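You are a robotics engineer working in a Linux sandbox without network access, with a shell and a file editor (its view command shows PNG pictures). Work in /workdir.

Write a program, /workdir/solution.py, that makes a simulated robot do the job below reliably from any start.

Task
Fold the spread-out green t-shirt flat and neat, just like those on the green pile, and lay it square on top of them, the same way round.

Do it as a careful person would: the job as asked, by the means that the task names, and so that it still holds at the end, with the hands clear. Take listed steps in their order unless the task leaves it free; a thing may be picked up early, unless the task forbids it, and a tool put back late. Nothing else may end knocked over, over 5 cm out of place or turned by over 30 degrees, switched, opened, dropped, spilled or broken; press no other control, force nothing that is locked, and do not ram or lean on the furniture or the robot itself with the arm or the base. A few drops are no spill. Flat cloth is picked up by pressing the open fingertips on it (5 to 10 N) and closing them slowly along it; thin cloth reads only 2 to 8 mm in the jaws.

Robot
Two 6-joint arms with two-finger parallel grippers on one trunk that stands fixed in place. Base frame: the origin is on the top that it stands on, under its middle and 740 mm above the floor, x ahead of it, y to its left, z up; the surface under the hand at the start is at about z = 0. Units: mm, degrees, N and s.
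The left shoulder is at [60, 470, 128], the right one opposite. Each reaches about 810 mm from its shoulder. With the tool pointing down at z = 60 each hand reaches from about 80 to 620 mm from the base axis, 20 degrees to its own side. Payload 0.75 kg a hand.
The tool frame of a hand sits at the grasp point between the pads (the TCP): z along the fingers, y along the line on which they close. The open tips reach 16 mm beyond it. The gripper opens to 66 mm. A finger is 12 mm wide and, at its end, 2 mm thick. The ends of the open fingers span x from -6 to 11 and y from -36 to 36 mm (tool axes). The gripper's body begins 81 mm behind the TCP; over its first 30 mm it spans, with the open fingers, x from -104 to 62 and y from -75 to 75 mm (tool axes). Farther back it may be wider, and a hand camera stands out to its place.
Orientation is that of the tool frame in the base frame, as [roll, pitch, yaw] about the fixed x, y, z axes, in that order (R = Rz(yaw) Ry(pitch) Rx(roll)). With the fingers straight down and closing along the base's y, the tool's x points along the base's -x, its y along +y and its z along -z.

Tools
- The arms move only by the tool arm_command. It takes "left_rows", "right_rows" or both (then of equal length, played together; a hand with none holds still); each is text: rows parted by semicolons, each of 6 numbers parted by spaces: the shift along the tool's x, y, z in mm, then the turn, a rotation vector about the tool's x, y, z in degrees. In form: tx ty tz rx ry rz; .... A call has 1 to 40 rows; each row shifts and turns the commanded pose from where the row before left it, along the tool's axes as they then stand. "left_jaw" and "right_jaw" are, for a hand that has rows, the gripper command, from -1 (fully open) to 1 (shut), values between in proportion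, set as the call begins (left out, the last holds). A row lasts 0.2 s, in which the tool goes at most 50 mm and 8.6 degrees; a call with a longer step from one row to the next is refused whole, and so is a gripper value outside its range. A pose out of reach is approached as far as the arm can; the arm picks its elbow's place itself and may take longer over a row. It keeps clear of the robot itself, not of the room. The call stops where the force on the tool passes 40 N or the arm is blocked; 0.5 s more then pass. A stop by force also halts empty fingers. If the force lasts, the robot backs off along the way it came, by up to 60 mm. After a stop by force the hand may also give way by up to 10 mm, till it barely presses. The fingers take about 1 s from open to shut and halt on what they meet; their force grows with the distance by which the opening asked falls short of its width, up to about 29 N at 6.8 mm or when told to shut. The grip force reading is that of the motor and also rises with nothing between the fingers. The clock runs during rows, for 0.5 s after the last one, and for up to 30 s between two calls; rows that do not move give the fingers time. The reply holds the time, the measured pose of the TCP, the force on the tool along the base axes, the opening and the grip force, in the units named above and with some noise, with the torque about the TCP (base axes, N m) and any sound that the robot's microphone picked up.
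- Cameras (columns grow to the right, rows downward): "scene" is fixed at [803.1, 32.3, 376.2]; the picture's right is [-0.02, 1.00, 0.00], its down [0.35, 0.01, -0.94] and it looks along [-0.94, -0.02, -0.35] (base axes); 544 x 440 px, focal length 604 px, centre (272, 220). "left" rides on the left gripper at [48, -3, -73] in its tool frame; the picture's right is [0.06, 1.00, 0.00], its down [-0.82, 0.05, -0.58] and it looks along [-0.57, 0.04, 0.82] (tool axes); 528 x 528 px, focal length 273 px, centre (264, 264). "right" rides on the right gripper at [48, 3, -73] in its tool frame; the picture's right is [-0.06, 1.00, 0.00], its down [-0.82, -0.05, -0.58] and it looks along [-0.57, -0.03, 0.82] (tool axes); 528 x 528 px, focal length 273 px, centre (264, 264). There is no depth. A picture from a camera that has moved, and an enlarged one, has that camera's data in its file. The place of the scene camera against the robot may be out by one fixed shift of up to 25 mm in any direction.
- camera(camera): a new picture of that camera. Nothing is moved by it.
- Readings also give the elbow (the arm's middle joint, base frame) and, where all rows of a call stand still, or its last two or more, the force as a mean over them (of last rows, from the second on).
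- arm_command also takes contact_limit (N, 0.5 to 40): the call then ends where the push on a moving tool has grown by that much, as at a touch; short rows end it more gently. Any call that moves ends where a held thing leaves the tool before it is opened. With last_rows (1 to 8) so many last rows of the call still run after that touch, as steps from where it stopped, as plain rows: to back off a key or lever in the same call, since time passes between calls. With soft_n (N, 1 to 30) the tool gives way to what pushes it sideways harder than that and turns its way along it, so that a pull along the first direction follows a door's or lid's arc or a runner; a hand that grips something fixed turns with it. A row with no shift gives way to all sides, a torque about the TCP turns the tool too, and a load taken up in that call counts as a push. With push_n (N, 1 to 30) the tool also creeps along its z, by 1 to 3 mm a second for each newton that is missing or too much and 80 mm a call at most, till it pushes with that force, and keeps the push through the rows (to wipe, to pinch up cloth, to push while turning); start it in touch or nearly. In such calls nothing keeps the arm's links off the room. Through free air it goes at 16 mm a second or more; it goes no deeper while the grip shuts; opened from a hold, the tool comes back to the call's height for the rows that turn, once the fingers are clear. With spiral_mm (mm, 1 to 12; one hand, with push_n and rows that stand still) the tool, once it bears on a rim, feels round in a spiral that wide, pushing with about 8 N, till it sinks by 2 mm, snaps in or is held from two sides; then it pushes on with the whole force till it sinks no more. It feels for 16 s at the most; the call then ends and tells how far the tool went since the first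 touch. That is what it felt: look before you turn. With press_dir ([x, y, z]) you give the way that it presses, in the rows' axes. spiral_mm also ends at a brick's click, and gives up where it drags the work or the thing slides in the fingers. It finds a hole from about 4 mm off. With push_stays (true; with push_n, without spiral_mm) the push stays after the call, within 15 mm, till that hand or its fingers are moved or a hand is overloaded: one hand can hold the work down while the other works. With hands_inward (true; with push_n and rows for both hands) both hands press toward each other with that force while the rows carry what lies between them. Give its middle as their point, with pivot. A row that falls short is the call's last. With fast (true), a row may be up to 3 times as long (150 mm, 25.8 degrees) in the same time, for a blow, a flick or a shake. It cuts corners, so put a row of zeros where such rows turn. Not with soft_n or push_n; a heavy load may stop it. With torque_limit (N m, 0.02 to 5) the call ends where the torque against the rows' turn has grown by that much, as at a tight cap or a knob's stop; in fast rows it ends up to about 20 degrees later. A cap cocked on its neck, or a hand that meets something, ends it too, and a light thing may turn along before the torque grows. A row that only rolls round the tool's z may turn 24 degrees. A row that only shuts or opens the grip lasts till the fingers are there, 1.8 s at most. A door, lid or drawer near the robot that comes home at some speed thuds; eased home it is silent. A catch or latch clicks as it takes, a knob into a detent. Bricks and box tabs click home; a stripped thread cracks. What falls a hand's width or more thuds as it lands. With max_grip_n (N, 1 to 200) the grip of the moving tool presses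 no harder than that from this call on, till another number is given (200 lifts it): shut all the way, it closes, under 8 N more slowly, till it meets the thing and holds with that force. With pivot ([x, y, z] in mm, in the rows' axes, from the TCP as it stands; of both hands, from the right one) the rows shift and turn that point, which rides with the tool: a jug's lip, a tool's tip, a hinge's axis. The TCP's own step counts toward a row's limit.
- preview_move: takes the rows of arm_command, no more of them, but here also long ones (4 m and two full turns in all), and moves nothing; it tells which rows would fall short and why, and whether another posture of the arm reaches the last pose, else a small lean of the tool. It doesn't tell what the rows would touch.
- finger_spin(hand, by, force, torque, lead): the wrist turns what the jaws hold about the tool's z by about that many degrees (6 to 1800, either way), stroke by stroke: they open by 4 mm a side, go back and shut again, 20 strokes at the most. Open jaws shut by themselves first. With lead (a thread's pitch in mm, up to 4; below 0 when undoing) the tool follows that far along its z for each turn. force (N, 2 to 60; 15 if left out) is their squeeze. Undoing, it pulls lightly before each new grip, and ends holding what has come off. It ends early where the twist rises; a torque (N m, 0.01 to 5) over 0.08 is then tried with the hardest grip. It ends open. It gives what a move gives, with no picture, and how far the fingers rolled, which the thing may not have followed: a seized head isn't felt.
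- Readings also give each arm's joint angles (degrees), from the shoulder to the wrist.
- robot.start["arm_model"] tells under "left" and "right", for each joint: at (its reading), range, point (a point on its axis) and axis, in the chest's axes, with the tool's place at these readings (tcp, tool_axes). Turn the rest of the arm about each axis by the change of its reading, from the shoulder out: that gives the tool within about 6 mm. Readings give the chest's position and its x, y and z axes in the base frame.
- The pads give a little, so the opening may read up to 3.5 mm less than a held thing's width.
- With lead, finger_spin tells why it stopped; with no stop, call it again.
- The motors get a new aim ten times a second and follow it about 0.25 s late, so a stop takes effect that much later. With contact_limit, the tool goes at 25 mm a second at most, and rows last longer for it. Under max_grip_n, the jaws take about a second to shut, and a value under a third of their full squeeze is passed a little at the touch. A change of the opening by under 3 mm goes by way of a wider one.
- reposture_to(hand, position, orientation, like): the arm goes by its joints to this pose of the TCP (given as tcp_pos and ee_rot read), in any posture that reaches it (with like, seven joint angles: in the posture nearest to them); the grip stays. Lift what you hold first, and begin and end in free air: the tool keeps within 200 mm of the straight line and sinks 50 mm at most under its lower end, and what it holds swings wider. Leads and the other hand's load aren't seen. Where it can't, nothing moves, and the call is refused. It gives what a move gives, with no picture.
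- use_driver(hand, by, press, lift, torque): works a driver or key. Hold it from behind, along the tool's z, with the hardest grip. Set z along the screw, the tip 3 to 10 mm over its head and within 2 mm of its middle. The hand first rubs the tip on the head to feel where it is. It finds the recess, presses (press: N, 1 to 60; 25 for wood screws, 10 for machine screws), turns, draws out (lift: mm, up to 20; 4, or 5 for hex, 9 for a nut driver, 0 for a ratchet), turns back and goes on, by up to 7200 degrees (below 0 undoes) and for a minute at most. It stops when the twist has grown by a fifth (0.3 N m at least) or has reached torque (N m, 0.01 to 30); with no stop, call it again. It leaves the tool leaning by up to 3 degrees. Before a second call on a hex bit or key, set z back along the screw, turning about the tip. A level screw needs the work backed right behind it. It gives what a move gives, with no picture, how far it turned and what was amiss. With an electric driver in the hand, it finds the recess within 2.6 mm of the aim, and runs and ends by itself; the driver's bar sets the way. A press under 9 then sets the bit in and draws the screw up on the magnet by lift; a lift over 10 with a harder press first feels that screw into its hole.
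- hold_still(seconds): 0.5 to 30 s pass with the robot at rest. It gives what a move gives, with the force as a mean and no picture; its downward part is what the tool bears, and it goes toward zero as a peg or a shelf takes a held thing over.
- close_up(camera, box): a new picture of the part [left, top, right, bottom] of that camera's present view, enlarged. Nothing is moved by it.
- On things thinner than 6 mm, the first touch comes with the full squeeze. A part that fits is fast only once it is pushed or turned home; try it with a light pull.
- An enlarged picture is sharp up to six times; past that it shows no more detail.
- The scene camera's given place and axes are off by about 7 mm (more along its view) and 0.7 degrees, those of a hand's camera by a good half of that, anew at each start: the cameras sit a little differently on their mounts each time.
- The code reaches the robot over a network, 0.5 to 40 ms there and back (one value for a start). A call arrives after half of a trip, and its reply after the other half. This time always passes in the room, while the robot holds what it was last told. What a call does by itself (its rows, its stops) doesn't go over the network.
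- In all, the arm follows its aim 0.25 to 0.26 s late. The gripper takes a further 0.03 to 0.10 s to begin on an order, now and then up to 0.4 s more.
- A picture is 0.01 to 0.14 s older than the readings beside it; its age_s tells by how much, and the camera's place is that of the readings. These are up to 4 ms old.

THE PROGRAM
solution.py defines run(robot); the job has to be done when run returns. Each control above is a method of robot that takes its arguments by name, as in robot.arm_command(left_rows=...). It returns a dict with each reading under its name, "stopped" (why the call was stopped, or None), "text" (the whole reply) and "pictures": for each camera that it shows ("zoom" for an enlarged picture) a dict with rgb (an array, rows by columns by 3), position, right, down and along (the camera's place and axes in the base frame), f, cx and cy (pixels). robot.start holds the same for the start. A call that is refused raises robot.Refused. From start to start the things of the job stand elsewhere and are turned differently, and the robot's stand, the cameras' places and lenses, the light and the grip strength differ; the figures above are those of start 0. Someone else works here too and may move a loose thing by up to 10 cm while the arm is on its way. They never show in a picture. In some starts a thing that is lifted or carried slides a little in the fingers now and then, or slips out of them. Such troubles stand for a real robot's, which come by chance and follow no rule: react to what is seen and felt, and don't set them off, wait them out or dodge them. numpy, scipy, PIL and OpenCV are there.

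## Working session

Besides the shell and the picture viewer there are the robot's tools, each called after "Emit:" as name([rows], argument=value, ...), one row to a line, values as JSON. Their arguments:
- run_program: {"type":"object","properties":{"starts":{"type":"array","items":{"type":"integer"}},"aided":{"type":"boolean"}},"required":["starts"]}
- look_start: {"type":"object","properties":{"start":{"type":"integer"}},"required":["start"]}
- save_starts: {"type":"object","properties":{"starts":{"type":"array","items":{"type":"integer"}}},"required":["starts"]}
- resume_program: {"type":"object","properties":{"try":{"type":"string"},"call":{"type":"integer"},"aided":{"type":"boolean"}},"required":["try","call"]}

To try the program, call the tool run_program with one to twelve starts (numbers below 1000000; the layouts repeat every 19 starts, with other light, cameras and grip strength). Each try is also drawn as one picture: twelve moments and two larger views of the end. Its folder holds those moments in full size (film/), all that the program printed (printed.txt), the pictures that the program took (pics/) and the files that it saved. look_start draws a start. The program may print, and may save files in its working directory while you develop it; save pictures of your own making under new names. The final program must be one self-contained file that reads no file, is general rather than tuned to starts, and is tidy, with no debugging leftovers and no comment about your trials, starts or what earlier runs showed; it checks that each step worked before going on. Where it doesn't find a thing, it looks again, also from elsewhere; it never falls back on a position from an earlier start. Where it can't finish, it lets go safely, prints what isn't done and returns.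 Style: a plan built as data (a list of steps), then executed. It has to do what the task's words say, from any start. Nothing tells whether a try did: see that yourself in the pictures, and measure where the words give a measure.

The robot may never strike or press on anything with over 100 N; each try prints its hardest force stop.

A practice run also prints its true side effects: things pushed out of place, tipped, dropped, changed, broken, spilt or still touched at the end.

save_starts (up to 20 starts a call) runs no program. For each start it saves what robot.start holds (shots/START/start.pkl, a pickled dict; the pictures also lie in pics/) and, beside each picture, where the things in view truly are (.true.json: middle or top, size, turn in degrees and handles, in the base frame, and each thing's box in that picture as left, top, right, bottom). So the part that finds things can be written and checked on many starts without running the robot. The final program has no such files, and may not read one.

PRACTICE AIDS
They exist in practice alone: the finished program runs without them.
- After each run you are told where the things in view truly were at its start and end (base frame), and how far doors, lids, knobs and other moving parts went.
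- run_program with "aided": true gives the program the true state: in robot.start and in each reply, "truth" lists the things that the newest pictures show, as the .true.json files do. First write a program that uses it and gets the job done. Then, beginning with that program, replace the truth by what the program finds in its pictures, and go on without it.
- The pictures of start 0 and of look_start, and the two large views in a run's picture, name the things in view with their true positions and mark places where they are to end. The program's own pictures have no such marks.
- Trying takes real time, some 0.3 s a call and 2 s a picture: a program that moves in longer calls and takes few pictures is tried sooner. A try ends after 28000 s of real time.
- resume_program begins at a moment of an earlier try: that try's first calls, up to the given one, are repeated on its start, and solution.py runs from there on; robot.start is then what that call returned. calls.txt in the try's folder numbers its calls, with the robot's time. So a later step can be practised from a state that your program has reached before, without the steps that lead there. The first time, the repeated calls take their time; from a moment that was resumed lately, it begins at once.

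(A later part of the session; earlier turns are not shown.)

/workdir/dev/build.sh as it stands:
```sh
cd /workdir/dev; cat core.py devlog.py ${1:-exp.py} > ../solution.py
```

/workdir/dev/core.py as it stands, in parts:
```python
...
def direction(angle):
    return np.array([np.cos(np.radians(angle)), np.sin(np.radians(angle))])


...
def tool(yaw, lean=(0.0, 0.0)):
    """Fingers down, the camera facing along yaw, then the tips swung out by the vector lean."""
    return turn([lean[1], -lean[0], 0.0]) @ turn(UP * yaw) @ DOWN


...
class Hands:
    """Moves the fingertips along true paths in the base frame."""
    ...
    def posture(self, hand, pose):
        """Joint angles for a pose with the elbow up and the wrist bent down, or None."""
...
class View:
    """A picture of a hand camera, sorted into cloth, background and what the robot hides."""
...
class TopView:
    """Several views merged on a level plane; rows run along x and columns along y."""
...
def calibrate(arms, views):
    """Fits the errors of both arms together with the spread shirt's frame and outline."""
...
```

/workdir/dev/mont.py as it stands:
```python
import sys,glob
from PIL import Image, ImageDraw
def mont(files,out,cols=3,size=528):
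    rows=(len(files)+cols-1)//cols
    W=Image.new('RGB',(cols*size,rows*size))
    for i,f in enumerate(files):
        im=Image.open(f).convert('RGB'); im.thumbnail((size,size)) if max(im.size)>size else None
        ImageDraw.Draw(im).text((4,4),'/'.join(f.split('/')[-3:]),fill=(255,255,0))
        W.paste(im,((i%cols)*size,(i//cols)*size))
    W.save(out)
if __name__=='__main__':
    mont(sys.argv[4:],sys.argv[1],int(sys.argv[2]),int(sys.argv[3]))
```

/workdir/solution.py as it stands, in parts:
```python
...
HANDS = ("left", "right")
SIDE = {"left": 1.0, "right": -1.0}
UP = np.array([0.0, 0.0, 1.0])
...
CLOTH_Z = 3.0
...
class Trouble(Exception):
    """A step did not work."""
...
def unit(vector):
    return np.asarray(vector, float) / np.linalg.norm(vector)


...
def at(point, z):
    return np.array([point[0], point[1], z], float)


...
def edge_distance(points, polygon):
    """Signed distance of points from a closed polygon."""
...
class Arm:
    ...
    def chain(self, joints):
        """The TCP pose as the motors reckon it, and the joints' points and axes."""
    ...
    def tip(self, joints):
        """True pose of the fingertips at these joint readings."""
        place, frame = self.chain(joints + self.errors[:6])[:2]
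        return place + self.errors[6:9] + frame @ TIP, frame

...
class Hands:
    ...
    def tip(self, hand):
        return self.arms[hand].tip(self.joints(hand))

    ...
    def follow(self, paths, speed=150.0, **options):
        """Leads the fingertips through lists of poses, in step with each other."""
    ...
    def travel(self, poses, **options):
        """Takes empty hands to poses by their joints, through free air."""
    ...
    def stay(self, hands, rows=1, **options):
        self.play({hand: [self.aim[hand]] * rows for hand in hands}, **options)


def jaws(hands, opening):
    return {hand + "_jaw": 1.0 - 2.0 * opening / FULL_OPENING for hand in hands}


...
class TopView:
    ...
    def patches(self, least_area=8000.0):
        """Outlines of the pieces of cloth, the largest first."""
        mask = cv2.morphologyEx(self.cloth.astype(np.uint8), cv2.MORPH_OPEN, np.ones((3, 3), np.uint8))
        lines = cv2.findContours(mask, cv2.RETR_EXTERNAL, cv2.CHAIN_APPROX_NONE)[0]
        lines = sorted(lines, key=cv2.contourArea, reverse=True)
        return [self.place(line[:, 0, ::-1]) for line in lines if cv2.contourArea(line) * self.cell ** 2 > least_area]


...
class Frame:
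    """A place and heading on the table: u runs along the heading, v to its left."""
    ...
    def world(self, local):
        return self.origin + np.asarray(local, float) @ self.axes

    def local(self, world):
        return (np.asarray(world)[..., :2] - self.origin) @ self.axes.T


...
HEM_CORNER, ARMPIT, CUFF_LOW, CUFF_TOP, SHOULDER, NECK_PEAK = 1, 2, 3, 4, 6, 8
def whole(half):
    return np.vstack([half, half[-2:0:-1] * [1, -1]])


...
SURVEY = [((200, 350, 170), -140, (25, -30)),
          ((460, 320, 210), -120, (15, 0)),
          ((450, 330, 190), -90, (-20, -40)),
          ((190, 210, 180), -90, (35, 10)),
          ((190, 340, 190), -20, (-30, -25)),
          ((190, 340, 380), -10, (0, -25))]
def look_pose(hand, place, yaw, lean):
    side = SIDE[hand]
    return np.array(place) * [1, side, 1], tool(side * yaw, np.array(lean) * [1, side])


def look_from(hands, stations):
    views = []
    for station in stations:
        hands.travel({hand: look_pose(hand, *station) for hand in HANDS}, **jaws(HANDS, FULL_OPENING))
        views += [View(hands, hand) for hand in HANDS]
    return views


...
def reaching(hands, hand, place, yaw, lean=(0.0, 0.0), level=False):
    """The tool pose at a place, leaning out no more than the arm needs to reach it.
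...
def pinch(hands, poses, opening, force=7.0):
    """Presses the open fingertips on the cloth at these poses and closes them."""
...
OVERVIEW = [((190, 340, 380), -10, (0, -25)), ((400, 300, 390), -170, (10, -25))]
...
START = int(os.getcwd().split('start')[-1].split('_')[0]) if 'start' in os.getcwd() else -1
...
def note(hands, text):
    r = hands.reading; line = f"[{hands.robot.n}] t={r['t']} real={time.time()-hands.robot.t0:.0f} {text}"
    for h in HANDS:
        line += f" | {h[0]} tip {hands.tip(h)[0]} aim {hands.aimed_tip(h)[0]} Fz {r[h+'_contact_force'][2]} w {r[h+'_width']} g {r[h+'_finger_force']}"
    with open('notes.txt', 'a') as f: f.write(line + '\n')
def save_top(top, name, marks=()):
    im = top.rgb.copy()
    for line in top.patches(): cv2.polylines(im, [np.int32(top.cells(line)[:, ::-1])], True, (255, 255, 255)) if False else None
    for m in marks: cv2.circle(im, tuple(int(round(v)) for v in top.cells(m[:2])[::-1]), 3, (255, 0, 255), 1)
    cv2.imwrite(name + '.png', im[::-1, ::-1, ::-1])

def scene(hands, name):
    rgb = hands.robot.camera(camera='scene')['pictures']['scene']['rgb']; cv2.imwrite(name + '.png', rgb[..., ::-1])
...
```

View /workdir/pics/t9.png

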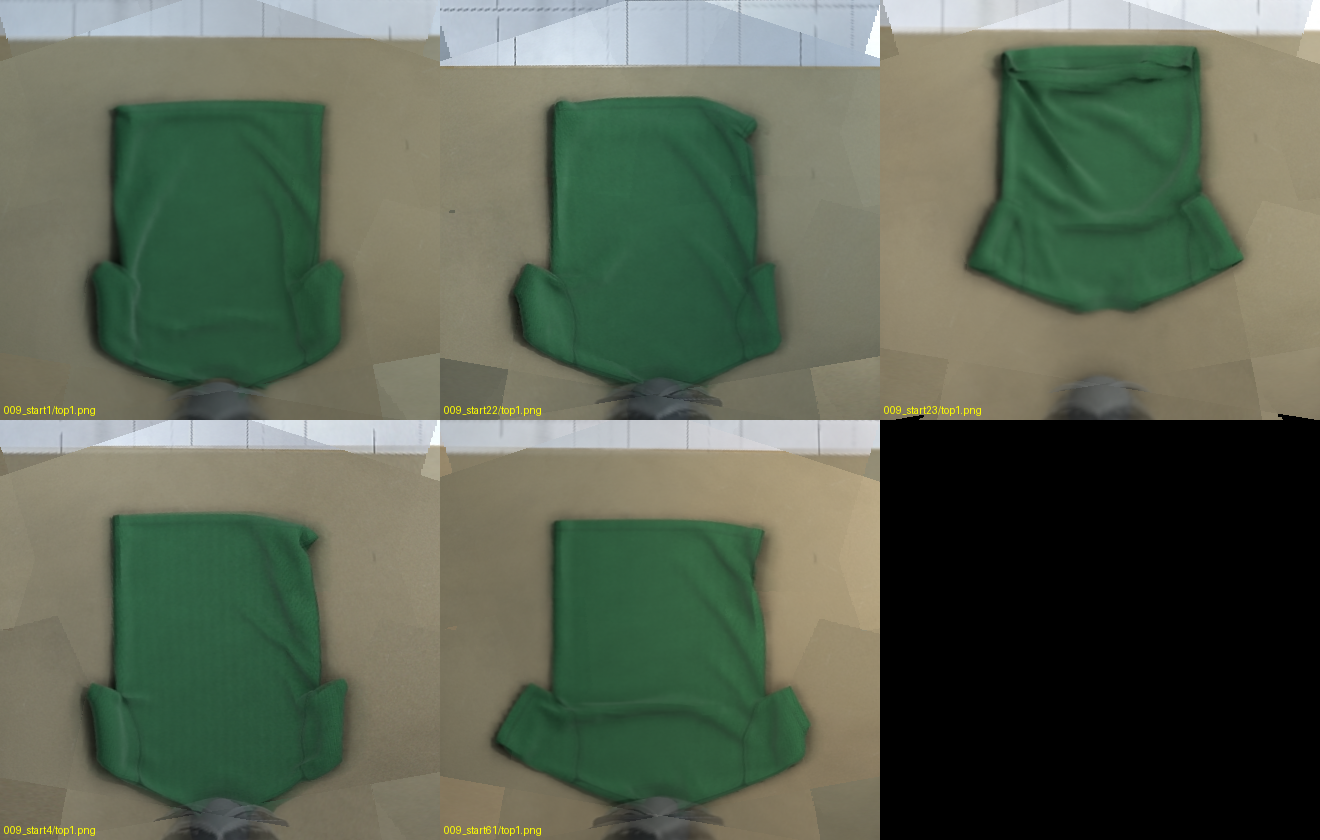

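```bash
cd /workdir; python3 dev/mont.py pics/m.png 3 480 runs/009_start61/s[0-5].png; ls pics | head -50; cat runs/009_start61/printed.txt; python3 - <<'E'
import json,glob
for s in range(19):
    for f in glob.glob(f'shots/{s}/pics/*.true.json'):
        T=json.load(open(f))['things']; p=[t for t in T if 'folded' in t['name']]; sh=[t for t in T if t['name']=='green t-shirt']
        if p and sh: print(s,[(t['centre'],t['yaw']) for t in p],sh[0]['neck']); break
E
```

```text
m.png
m2.png
starts0.png
starts1.png
starts2.png
starts3.png
t9.png

0 [([374.0, 409.0, 52.0], 90.0), ([368.0, 415.0, 31.0], 91.0), ([365.0, 411.0, 10.0], 89.0)] [522.0, 20.0, 2.0]
1 [([374.0, 459.0, 52.0], 90.0), ([368.0, 465.0, 31.0], 91.0), ([365.0, 461.0, 10.0], 89.0)] [481.0, 62.0, 2.0]
2 [([324.0, 359.0, 52.0], 90.0), ([318.0, 365.0, 31.0], 91.0), ([315.0, 361.0, 10.0], 89.0)] [487.0, -70.0, 2.0]
3 [([324.0, 509.0, 52.0], 90.0), ([318.0, 515.0, 31.0], 91.0), ([315.0, 511.0, 10.0], 89.0)] [465.0, 98.0, 2.0]
4 [([374.0, 509.0, 52.0], 90.0), ([368.0, 515.0, 31.0], 91.0), ([365.0, 511.0, 10.0], 89.0)] [522.0, 107.0, 2.0]
5 [([374.0, 359.0, 52.0], 90.0), ([368.0, 365.0, 31.0], 91.0), ([365.0, 361.0, 10.0], 89.0)] [519.0, -56.0, 2.0]
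6 [([374.0, 359.0, 52.0], 90.0), ([368.0, 365.0, 31.0], 91.0), ([365.0, 361.0, 10.0], 89.0)] [523.0, -28.0, 2.0]
7 [([324.0, 409.0, 52.0], 90.0), ([318.0, 415.0, 31.0], 91.0), ([315.0, 411.0, 10.0], 89.0)] [500.0, -33.0, 2.0]
8 [([374.0, 409.0, 52.0], 90.0), ([368.0, 415.0, 31.0], 91.0), ([365.0, 411.0, 10.0], 89.0)] [516.0, -39.0, 2.0]
9 [([374.0, 309.0, 52.0], 90.0), ([368.0, 315.0, 31.0], 91.0), ([365.0, 311.0, 10.0], 89.0)] [526.0, -118.0, 2.0]
10 [([374.0, 409.0, 52.0], 90.0), ([368.0, 415.0, 31.0], 91.0), ([365.0, 411.0, 10.0], 89.0)] [500.0, 26.0, 2.0]
11 [([374.0, 409.0, 52.0], 90.0), ([368.0, 415.0, 31.0], 91.0), ([365.0, 411.0, 10.0], 89.0)] [503.0, 17.0, 2.0]
12 [([374.0, 409.0, 52.0], 90.0), ([368.0, 415.0, 31.0], 91.0), ([365.0, 411.0, 10.0], 89.0)] [492.0, -32.0, 2.0]
13 [([374.0, 409.0, 52.0], 90.0), ([368.0, 415.0, 31.0], 91.0), ([365.0, 411.0, 10.0], 89.0)] [492.0, 12.0, 2.0]
14 [([324.0, 509.0, 52.0], 90.0), ([318.0, 515.0, 31.0], 91.0), ([315.0, 511.0, 10.0], 89.0)] [483.0, 97.0, 2.0]
15 [([374.0, 409.0, 52.0], 90.0), ([368.0, 415.0, 31.0], 91.0), ([365.0, 411.0, 10.0], 89.0)] [526.0, 3.0, 2.0]
16 [([324.0, 409.0, 52.0], 90.0), ([318.0, 415.0, 31.0], 91.0), ([315.0, 411.0, 10.0], 89.0)] [486.0, -1.0, 2.0]
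17 [([374.0, 409.0, 52.0], 90.0), ([368.0, 415.0, 31.0], 91.0), ([365.0, 411.0, 10.0], 89.0)] [528.0, -41.0, 2.0]
18 [([374.0, 459.0, 52.0], 90.0), ([368.0, 465.0, 31.0], 91.0), ([365.0, 461.0, 10.0], 89.0)] [481.0, 33.0, 2.0]
```

View /workdir/pics/m.png

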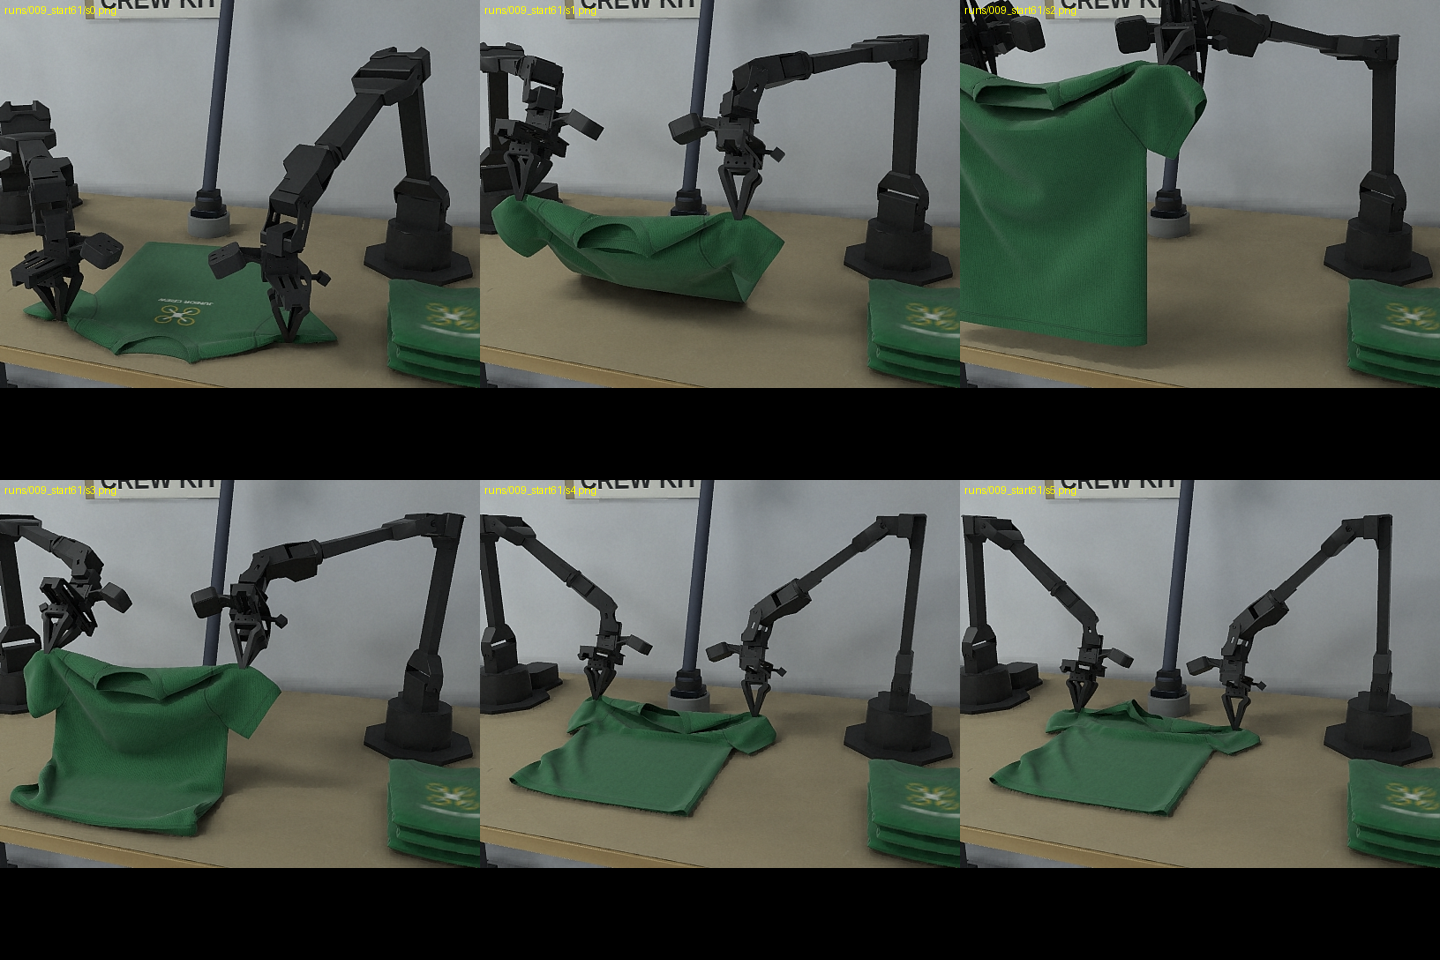

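```bash
cd /workdir; cat > dev/replay.py <<'E'
"""Loads a logged run and gives Hands/Views from it."""
import pickle,numpy as np,cv2
G={}
exec(open('/workdir/dev/core.py').read(),G)
globals().update({k:v for k,v in G.items() if not k.startswith('__')})
np.set_printoptions(linewidth=200, suppress=True, precision=1)
def load(run):
    L=pickle.load(open(f'/workdir/runs/{run}/log.pkl','rb'))
    class R: start=L['start']
    r=R(); H=Hands(r); views=[]
    for i,(name,kw,rep,aim) in enumerate(L['log']):
        if name=='camera':
            if kw['camera']=='scene': continue
            r.camera=lambda camera,rep=rep: rep
            v=View(H,kw['camera']); v.n=i+1; views.append(v)
        elif 'left_joint angles' in rep: H.reading=rep
    return H,views,L
E
cat > /tmp/a.py <<'E'
import sys; sys.path.insert(0,'/workdir/dev')
from replay import *
ims=[]
for run in ['007_start9','007_start0','009_start61']:
    H,V,L=load(run); calibrate(H.arms,V[:12])
    t=TopView(V[:12],z=62,cell=1.0)
    ims.append(t.rgb[::-1,::-1][150:600,100:620])
    print(len(V))
cv2.imwrite('/workdir/pics/m.png',np.vstack([np.hstack(ims),np.hstack([cv2.resize(V[i].rgb,(520,520)) for i in (10,12,14)])])[...,::-1])
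E
python3 /tmp/a.py
```

```text
12
12
17
```

View /workdir/pics/m.png

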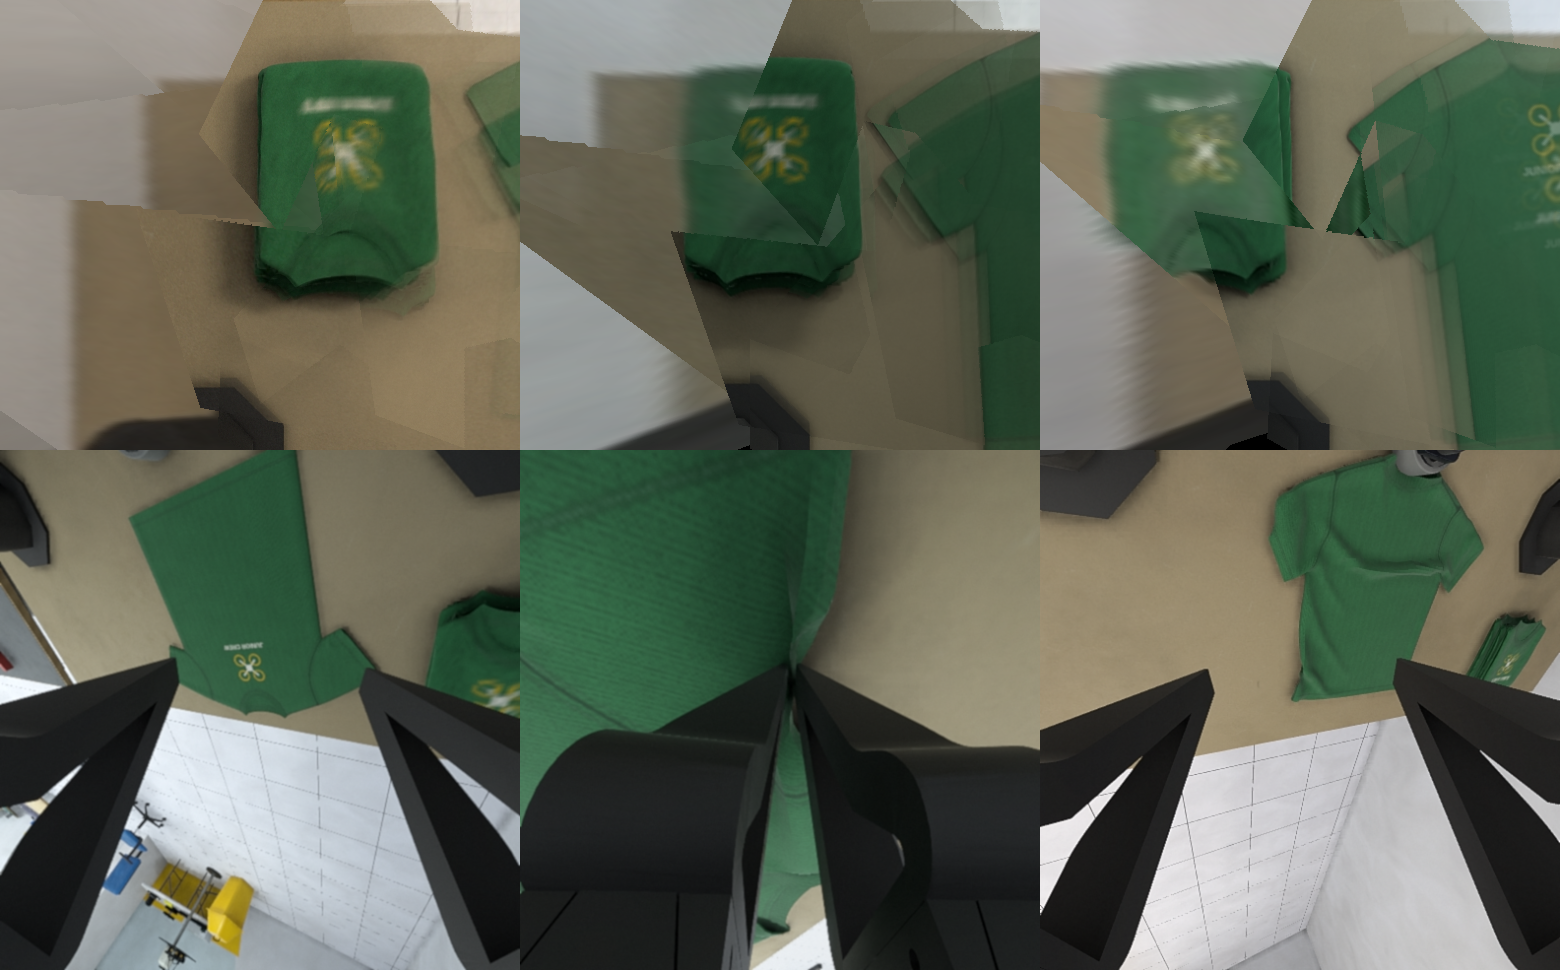

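```bash
cd /workdir; cat runs/009_start61/calls.txt | cut -c1-150 | head -60; python3 - <<'E'
import pickle
L=pickle.load(open('/workdir/runs/009_start61/log.pkl','rb'))
print(L['log'][22][2]['text'])
print(L['start']['arm_model']['left'])
E
```

```text
1 4.6 s arm_command
2 4.6 s camera
3 4.7 s camera
4 6.6 s arm_command
5 6.7 s camera
6 6.7 s camera
7 8.9 s arm_command
8 8.9 s camera
9 9.0 s camera
10 12.3 s arm_command
11 12.4 s camera
12 12.4 s camera
13 15.8 s arm_command
14 15.8 s camera
15 15.9 s camera
16 17.6 s arm_command
17 17.6 s camera
18 17.6 s camera
19 23.9 s arm_command
20 24.9 s arm_command
21 25.9 s arm_command
22 27.8 s arm_command
23 29.3 s arm_command
24 29.4 s camera
25 29.4 s camera
26 30.4 s arm_command
27 32.1 s arm_command
28 32.1 s camera
29 34.5 s arm_command
30 34.5 s camera
31 37.1 s arm_command
32 37.1 s camera
33 39.9 s arm_command
34 40.0 s camera
35 41.1 s arm_command
36 41.1 s camera
37 42.3 s arm_command
38 43.4 s arm_command
39 47.2 s arm_command
40 47.2 s camera
41 47.3 s camera
42 51.9 s arm_command
43 51.9 s camera
44 51.9 s camera
t: 29.3
left_tcp_pos: [440.1, 281.0, 18.3]
left_ee_rot: [-178.9, -1.4, 112.9]
left_contact_force: [1.3, -2.4, 10.9]
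left_mean force: [1.67, -2.65, 10.41]
left_wrist_torque: [-0.06, 0.1, 0.0]
left_width: 2.7
left_finger_force: 22.1
left_joint angles: [26.5, 24.0, 0.0, 98.1, -0.1, 59.6, -40.6]
left_elbow: [218.0, 390.9, 378.0]
right_tcp_pos: [479.5, -78.3, 18.5]
right_ee_rot: [177.3, 1.3, -96.4]
right_contact_force: [-3.0, 0.0, 7.6]
right_mean force: [-3.39, -1.08, 8.34]
right_wrist_torque: [0.06, 0.04, -0.01]
right_width: 3.3
right_finger_force: 21.5
right_joint angles: [42.0, 54.6, 0.0, 42.2, 2.9, 84.0, -41.9]
right_elbow: [267.1, -283.0, 254.1]
left joints allow a turn about the tool's z of: [130.0, -210.0]
right joints allow a turn about the tool's z of: [210.0, -130.0]
chest position: [-0.0, 0.0, 127.9]
chest axes: [[1.0, 0.0, 0.0003], [0.0, 1.0, 0.0001], [-0.0003, -0.0001, 1.0]]
{'at': [27.85, -4.32, 0.0, 85.47, -0.04, 99.72, 27.7], 'range': [[-175.0, 175.0], [-104.0, 70.0], [0.0, 0.0], [2.0, 178.0], [-175.0, 175.0], [-105.0, 126.0], [-175.0, 175.0]], 'point': [[60.0, 470.0, -48.0], [60.0, 470.0, 0.0], [60.0, 470.0, 0.0], [92.5, 452.8, 303.7], [267.2, 360.5, 334.4], [354.6, 314.3, 349.8], [353.2, 315.1, 245.1]], 'axis': [[0.0, 0.0, -1.0], [0.4672, 0.8841, 0.0], [0.0, 0.0, 0.0], [0.4672, 0.8841, 0.0], [-0.8736, 0.4616, -0.1539], [0.4671, 0.8842, 0.0007], [0.013, -0.0077, 0.9999]], 'slides': [False, False, False, False, False, False, False], 'tcp': [352.1, 315.9, 150.1], 'tool_axes': [[-0.9999, 0.0017, 0.0122], [0.0018, 1.0, 0.0077], [-0.0122, 0.0077, -0.9999]]}
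```

```bash
cd /workdir/dev; cat > exp.py <<'E'
def outline_of(hands, name, z=CLOTH_Z, near=(280, 0)):
    views = look_from(hands, OVERVIEW)
    top = TopView(views, z, cell=1.5)
    save_top(top, name)
    lines = top.patches()
    return min(lines, key=lambda l: np.linalg.norm(l.mean(0) - near)), views

def extreme(points, way):
    return points[np.argmax(points @ np.asarray(way, float))]

def crossing(points, axis, value, way):
    near = points[np.abs(points[:, axis] - value) < 2.5]
    if not len(near): raise Trouble('no edge there')
    return extreme(near, way)

def go(hands, *ps, **k):
    hands.follow({h: [p[h] for p in ps] for h in ps[0]}, **k)

def flip(hands, shirt, half, v, xn=85, extra=25):
    top = half[CUFF_TOP:NECK_PEAK][::-1]; u = np.interp(v, top[:,1], top[:,0])
    slope = 0.5*np.degrees(np.arctan((np.interp(v-15, top[:,1], top[:,0]) - np.interp(v+15, top[:,1], top[:,0]))/30))
    poses = {h: reaching(hands, h, at(shirt.world([u-7, SIDE[h]*(v-2)]), CLOTH_Z), shirt.angle + SIDE[h]*(slope-90), level=True) for h in HANDS}
    got = pinch(hands, poses, 36)
    w = np.linalg.norm(got['left']-got['right'])/2 - 2
    x1 = xn + half[NECK_PEAK,0] - u
    def P(x, z, lean, share=1.0):
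        return {h: reaching(hands, h, np.array([x, share*SIDE[h]*w + (1-share)*got[h][1], z]), -90*SIDE[h], (lean, 0)) for h in HANDS}
    x0 = (got['left'][0]+got['right'][0])/2
    go(hands, {h: reaching(hands, h, got[h]+[-10,0,50], shirt.angle-90*SIDE[h]) for h in HANDS}, P(x0-20, 200, 25, 0.5), P(x0, 330, 50), P(min(x1+u+30, 545), u+extra, 72))
    note(hands, 'up')
    go(hands, P(x1+u/2+50, u/2+20, 45), P(x1+60, 50, 25), P(x1+5, 30, 25))
    go(hands, P(x1, 12, 25), speed=80)
    hands.stay(HANDS, 1, **jaws(HANDS, 30))
    go(hands, P(x1-15, 80, 20))

def fit_frame(line, half):
    poly = whole(half) * [-1, 1] + [half[NECK_PEAK, 0], 0]
    pts = line[::4]
    x = least_squares(lambda x: edge_distance(Frame(x[:2], x[2]).local(pts), poly), [70., 0, 0], loss='cauchy', f_scale=8.).x
    return Frame(x[:2], x[2])

def carry_over(hands, got, ends, yaws, heights, name, low=16, speed=110., leans={}):
    path = []
    for share, lift in [(0.06, 0.25), (0.28, 0.75), (0.5, 1.0), (0.72, 0.8), (0.94, 0.3), (1.0, 0.0)]:
        path.append({h: reaching(hands, h, at(got[h][:2] + share*(ends[h]-got[h][:2]), CLOTH_Z + low*share + lift*heights[h]),
                                 yaws[h][0] + share*(yaws[h][1]-yaws[h][0]), share*np.array(leans.get(h, (0, 0)))) for h in got})
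    go(hands, *path[:3], speed=speed); scene(hands, name+'a')
    go(hands, *path[3:], speed=speed); note(hands, name+' down'); scene(hands, name+'b')
    hands.stay(got, 1, **jaws(got, 24))
    go(hands, {h: (p[0] + 70*UP + np.r_[12*unit(ends[h]-got[h][:2]), 0], p[1]) for h, p in path[-1].items()})

WID = 189.
def hem_grip(hands, F, pts, h):
    s = SIDE[h]; corner = extreme(pts, (1, s)); e = crossing(pts, 0, corner[0]-22, (0, s))
    pose = reaching(hands, h, at(F.world(e - [0, s*5]), CLOTH_Z), F.angle, level=True)
    return pose, F.world([e[0], s*(WID + 8 - (abs(e[1]) - 22))]), (F.angle, F.angle), abs(e[1]) - 22 - WID/2 + 15

def cuff_grip(hands, F, pts, h):
    s = SIDE[h]; corner = extreme(pts, (-0.2, s)); e = crossing(pts, 0, corner[0]+22, (0, s))
    pose = reaching(hands, h, at(F.world(e - [2, s*5]), CLOTH_Z), F.angle - s*25, level=True)
    return pose, F.world([e[0]-8, s*(WID + 8 - (abs(e[1]) - 20))]), (F.angle - s*25, F.angle + s*25), abs(e[1]) - 22 - WID/2 + 5

def top_grip(hands, F, pts, h, s, v, twist):
    e = crossing(pts, 1, s*v, (-1, 0)); yaw = F.angle + s*(90-15)
    pose = reaching(hands, h, at(F.world(e + [5, -s*1]), CLOTH_Z), yaw, level=True)
    return pose, F.world([e[0]+12, s*(WID + 8 - (v - 8))]), (yaw, yaw - s*twist), v - 8 - WID/2 + 10

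def do_fold(hands, grips, name, opening=34, **k):
    got = pinch(hands, {h: g[0] for h, g in grips.items()}, opening)
    carry_over(hands, got, {h: g[1] for h, g in grips.items()}, {h: g[2] for h, g in grips.items()}, {h: g[3] for h, g in grips.items()}, name, **k)

def rect_frame(line):
    (cx, cy), (a, b), ang = cv2.minAreaRect(np.float32(line))
    return Frame((cx, cy), (ang + 45) % 90 - 45)

def experiment(hands):
    shirt, half, fits = calibrate(hands.arms, look_from(hands, SURVEY))
    note(hands, f'fits {fits}')
    vf, kind, vs, twist, hk = {4:(205,'two',200,130,'hem'), 23:(205,'two',180,0,'side'), 42:(190,'cuff',0,0,'hem'), 61:(220,'hem',0,0,'side'), 80:(160,'two',160,130,'hem'), 99:(220,'two',215,130,'hem')}[START]
    flip(hands, shirt, half, vf)
    line, _ = outline_of(hands, 'top1'); F = fit_frame(line, half); pts = F.local(line); note(hands, f'flipped {F.origin} {F.angle}')
    if kind == 'two':
        for i, h in enumerate(HANDS):
            o = HANDS[h == 'left']
            do_fold(hands, {h: hem_grip(hands, F, pts, h), o: top_grip(hands, F, pts, o, SIDE[h], vs, twist)}, 's%d' % i)
            line, _ = outline_of(hands, 'top%d' % (i+2), 6); pts = F.local(line)
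    elif kind == 'cuff':
        for h in HANDS:
            do_fold(hands, {h: cuff_grip(hands, F, pts, h)}, 's0'+h[0])
            hands.travel({h: look_pose(h, *OVERVIEW[1])})
        line, _ = outline_of(hands, 'top2', 6); pts = F.local(line)
        do_fold(hands, {h: hem_grip(hands, F, pts, h) for h in HANDS}, 's1', leans={h: (0, -SIDE[h]*20) for h in HANDS})
        line, _ = outline_of(hands, 'top3', 6)
    else:
        do_fold(hands, {h: hem_grip(hands, F, pts, h) for h in HANDS}, 's0', leans={h: (0, -SIDE[h]*20) for h in HANDS})
        line, _ = outline_of(hands, 'top2', 6); pts = F.local(line)
        for h in HANDS:
            hands.travel({h: look_pose(h, *OVERVIEW[1]) for h in HANDS})
            do_fold(hands, {h: cuff_grip(hands, F, pts, h)}, 's1'+h[0])
        line, _ = outline_of(hands, 'top3', 6)
    pts = F.local(line); grips = {}
    for h in HANDS:
        s = SIDE[h]; corner = extreme(pts, (1, s))
        if hk == 'hem':
            e = crossing(pts, 1, corner[1] - s*18, (1, 0)); yaw = F.angle + s*90
            grips[h] = reaching(hands, h, at(F.world(e - [6, 0]), CLOTH_Z), yaw, (0, -s*14), level=True), F.world([15+28, e[1]]), (yaw, yaw), 185
        else:
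            e = crossing(pts, 0, corner[0] - 22, (0, s)); yaw = F.angle
            grips[h] = reaching(hands, h, at(F.world(e - [0, s*4]), CLOTH_Z), yaw, (0, -s*4), level=True), F.world([15+22, e[1]-s*4]), (yaw, yaw), 185
    do_fold(hands, grips, 's2', 44, low=30, leans={h: (25, -SIDE[h]*14) for h in HANDS})
    line, _ = outline_of(hands, 'top4', 12)
    B = rect_frame(line); pts = B.local(line); e = crossing(pts, 1, 0, (1, 0)); L = e[0] - pts[:, 0].min()
    note(hands, f'bundle {B.origin} {B.angle} {np.ptp(pts, axis=0)}')
    h = 'left'; yaw = B.angle - 90
    got = pinch(hands, {h: reaching(hands, h, at(B.world(e - [10, 0]), CLOTH_Z + 6), yaw, level=True)}, 60)[h]
    scene(hands, 's3a')
    def P(x, y, z, yaw, lean=0): return {h: reaching(hands, h, np.array([x, y, z], float), yaw, (lean, 0))}
    go(hands, P(got[0]-15, got[1], 60, yaw), P(got[0]-70, got[1], 170, yaw), P(got[0]-70, got[1], 250, yaw)); scene(hands, 's3b')
    px, py = 374, 509
    go(hands, P(280, 150, 290, 0), P(px-80, py-150, 300, 70), P(px-100, py, 300, 90), speed=100); scene(hands, 's3c')
    go(hands, P(px-80, py, 250, 90), P(px, py, 170, 90, -20), speed=100); scene(hands, 's3d')
    go(hands, P(px+80, py, 110, 90, -30), P(px+100, py, 82, 90, -30), speed=100); scene(hands, 's3e'); note(hands, 'laid')
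    hands.stay([h], 1, **jaws([h], 50))
    go(hands, P(px+130, py, 150, 90, -10)); scene(hands, 's3f')
    views = []
    for st in [((300, 520, 380), 180, (40, 0)), ((470, 500, 380), 180, (30, 0))]:
        hands.travel({h: look_pose(h, *st)}, **jaws([h], 66)); views.append(View(hands, h))
    save_top(TopView(views, 80, 1.5), 'top5'); note(hands, 'end')
E
cat > dry.py <<'E'
"""Kinematic dry run with an ideal arm and drawn pictures is too much; replays recorded pictures instead."""
import sys,os,pickle,numpy as np,tempfile,inspect
src=open('/workdir/solution.py').read()
def dry(start,logdir):
    d=tempfile.mkdtemp(suffix=f'_start{start}'); os.chdir(d); G={}; exec(src,G)
    L=pickle.load(open(f'/workdir/runs/{logdir}/log.pkl','rb'))
    cams=[x for x in L['log'] if x[0]=='camera' and x[1]['camera']!='scene']
    class R:
        Refused=RuntimeError; start=L['start']; n=0; t=0
        def __getattr__(s,name):
            def call(**kw):
                s.n+=1
                if s.n<=18: s.last=L['log'][s.n-1][2] if name=='arm_command' else s.last if s.n>1 else None; return L['log'][s.n-1][2]
                H=[f.frame.f_locals[k] for f in inspect.stack() for k in ('self','hands') if type(f.frame.f_locals.get(k)).__name__=='Hands'][0]
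                if name=='camera': 
                    if kw['camera']=='scene': return L['start']
                    h=kw['camera']; c=[x[2] for x in cams[-4:] if x[1]==kw]
                    return min(c,key=lambda r:np.linalg.norm(np.array(r['pictures'][h]['position'])-H.tip(h)[0]))
                r=dict(s.last)
                for h in ('left','right'):
                    if h+'_rows' in kw:
                        rows=np.array([[float(v) for v in x.split()] for x in kw[h+'_rows'].split(';')])
                        assert np.linalg.norm(rows[:,:3],axis=1).max()<50 and np.linalg.norm(rows[:,3:],axis=1).max()<8.6,rows
                    p,Rm=H.arms[h].chain(H.aim[h])[:2]; r[h+'_tcp_pos']=list(p); r[h+'_ee_rot']=G['Rotation'].from_matrix(Rm).as_euler('xyz',degrees=True)
                    r[h+'_joint angles']=np.insert(H.aim[h],2,0)
                r['t']=round(r['t']+0.5+0.2*len(rows),1); r['text']=''; s.last=r; return r
            return call
    G['run'](R()); print(start,d,open('notes.txt').read().strip().split('\n')[-1][:60])
for a in sys.argv[2:]:
    dry(int(a),sys.argv[1])
E
sh build.sh; cd ..; python3 dev/dry.py 009_start61 4 23 42 61 80 99
```

```text
TROUBLE the left hand cannot reach [184. 141. 173.]

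4 /tmp/tmpgpcgobij_start4 [73] t=104.3 real=4 shut | l tip [463.  137.6  11. ] aim [46
TROUBLE the left hand cannot reach [470. 500. 380.]

23 /tmp/tmp9miq8muw_start23 [99] t=135.8 real=5 laid | l tip [474. 509.  82.] aim [474. 
TROUBLE the left hand cannot reach [184. 141. 173.]

42 /tmp/tmpk3ghu9b5_start42 [86] t=130.4 real=4 shut | l tip [463.  137.6  11. ] aim [46
TROUBLE the left hand cannot reach [470. 500. 380.]

61 /tmp/tmpf12sx87f_start61 [112] t=158.5 real=5 laid | l tip [474. 509.  82.] aim [474.
TROUBLE the left hand cannot reach [184. 141. 173.]

80 /tmp/tmpwlkpcpb6_start80 [73] t=104.9 real=4 shut | l tip [463.  137.6  11. ] aim [46
TROUBLE the left hand cannot reach [184. 141. 173.]

99 /tmp/tmpkujivb1j_start99 [73] t=103.9 real=4 shut | l tip [463.  137.6  11. ] aim [46
```

```bash
cd /workdir; cat > /tmp/a.py <<'E'
import sys; sys.path.insert(0,'/workdir/dev')
from replay import *
H,V,L=load('009_start61')
for p in [(490,76,3),(300,76,190),(125,76,30)]:
  for yaw in (90,75,-70,-90):
    print(p,yaw,[ (lambda j: None if j is None else j.round().astype(int).tolist())(H.posture('left',(np.array(p,float),tool(yaw,lean)))) for lean in [(0,-14),(25,-14),(25,-25)]])
E
python3 /tmp/a.py
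```

```text
(490, 76, 3) 90 [[38, 46, 59, 12, 66, 124], [45, 35, 85, -14, 33, 145], [42, 32, 92, 6, 20, 127]]
(490, 76, 3) 75 [[38, 47, 59, 12, 66, 109], [45, 35, 84, -14, 34, 130], [42, 32, 92, 6, 20, 111]]
(490, 76, 3) -70 [[39, 47, 57, 12, 67, -35], [45, 35, 83, -14, 34, -15], [42, 33, 91, 5, 21, -32]]
(490, 76, 3) -90 [[39, 47, 57, 12, 67, -55], [46, 35, 84, -14, 34, -35], [42, 33, 92, 5, 21, -52]]
(300, 76, 190) 90 [[55, 11, 81, 8, 76, 144], [66, 3, 96, -20, 59, 163], [63, -2, 105, -15, 44, 161]]
(300, 76, 190) 75 [[55, 11, 81, 8, 76, 128], [66, 3, 95, -20, 59, 148], [63, -2, 105, -15, 45, 146]]
(300, 76, 190) -70 [[55, 12, 80, 8, 77, -16], [66, 4, 94, -20, 60, 3], [64, -2, 104, -15, 45, 1]]
(300, 76, 190) -90 [[55, 12, 80, 8, 77, -36], [67, 4, 94, -20, 60, -17], [64, -2, 104, -15, 45, -19]]
(125, 76, 30) 90 [[79, 9, 118, 4, 40, 166], [94, 10, 120, -39, 44, -149], [94, 7, 129, -55, 32, -131]]
(125, 76, 30) 75 [[79, 9, 118, 4, 40, 151], [94, 10, 120, -39, 44, -164], [94, 7, 129, -55, 32, -146]]
(125, 76, 30) -70 [[79, 9, 116, 4, 41, 6], [94, 11, 119, -38, 44, 51], [94, 7, 128, -54, 33, 68]]
(125, 76, 30) -90 [[79, 9, 116, 4, 41, -13], [94, 11, 119, -38, 44, 31], [94, 7, 128, -54, 33, 48]]
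```

```bash
cd /workdir/dev; python3 - <<'E'
s=open('exp.py').read()
s=s.replace("yaw = F.angle + s*90\n","yaw = F.angle - s*65\n").replace("yaw, (0, -s*14), level=True), F.world([15+28","yaw, 26*direction(yaw), level=True), F.world([15+28")
s=s.replace("leans={h: (25, -SIDE[h]*14) for h in HANDS})","leans={h: (25, -SIDE[h]*(26 if hk=='hem' else 12)) for h in HANDS}, lean0={h: 26*direction(grips[h][2][0]) if hk=='hem' else np.array([0,-SIDE[h]*8]) for h in HANDS})")
s=s.replace("speed=110., leans={}):","speed=110., leans={}, lean0={}):").replace("share*np.array(leans.get(h, (0, 0))))","share*np.array(leans.get(h, (0, 0))) + (1-share)*np.array(lean0.get(h, (0, 0))))")
s=s.replace("[((300, 520, 380), 180, (40, 0)), ((470, 500, 380), 180, (30, 0))]","[((400, 420, 380), 170, (45, 0)), ((530, 520, 330), -170, (40, 0))]")
open('exp.py','w').write(s)
E
sh build.sh; cd ..; python3 dev/dry.py 009_start61 4 23 42 61 80 99
```

```text
TROUBLE the left hand cannot reach [400. 420. 380.]

4 /tmp/tmp902_sayj_start4 [99] t=137.8 real=5 laid | l tip [474. 509.  82.] aim [474. 
TROUBLE the left hand cannot reach [400. 420. 380.]

23 /tmp/tmp1iyd8h4y_start23 [99] t=135.8 real=5 laid | l tip [474. 509.  82.] aim [474. 
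TROUBLE the left hand cannot reach [400. 420. 380.]

42 /tmp/tmp88fgf2t5_start42 [112] t=163.9 real=5 laid | l tip [474. 509.  82.] aim [474.
TROUBLE the left hand cannot reach [400. 420. 380.]

61 /tmp/tmplb7l523k_start61 [112] t=158.5 real=5 laid | l tip [474. 509.  82.] aim [474.
TROUBLE the left hand cannot reach [400. 420. 380.]

80 /tmp/tmp00or5yd1_start80 [99] t=138.4 real=5 laid | l tip [474. 509.  82.] aim [474. 
TROUBLE the left hand cannot reach [400. 420. 380.]

99 /tmp/tmpnjhout08_start99 [99] t=137.4 real=4 laid | l tip [474. 509.  82.] aim [474. 
```

```bash
cd /workdir/dev; sed -i 's/\[((400, 420, 380), 170, (45, 0)), ((530, 520, 330), -170, (40, 0))\]/[((374, 400, 340), 90, (0, -35)), ((374, 620, 340), -90, (0, 35))]/' exp.py; sh build.sh; cd ..; python3 dev/dry.py 009_start61 4 61
```

```text
4 /tmp/tmpir_ycyum_start4 [106] t=146.6 real=5 end | l tip [374. 620. 340.] aim [374. 
61 /tmp/tmptbnfk1gp_start61 [119] t=167.3 real=5 end | l tip [374. 620. 340.] aim [374. 
```

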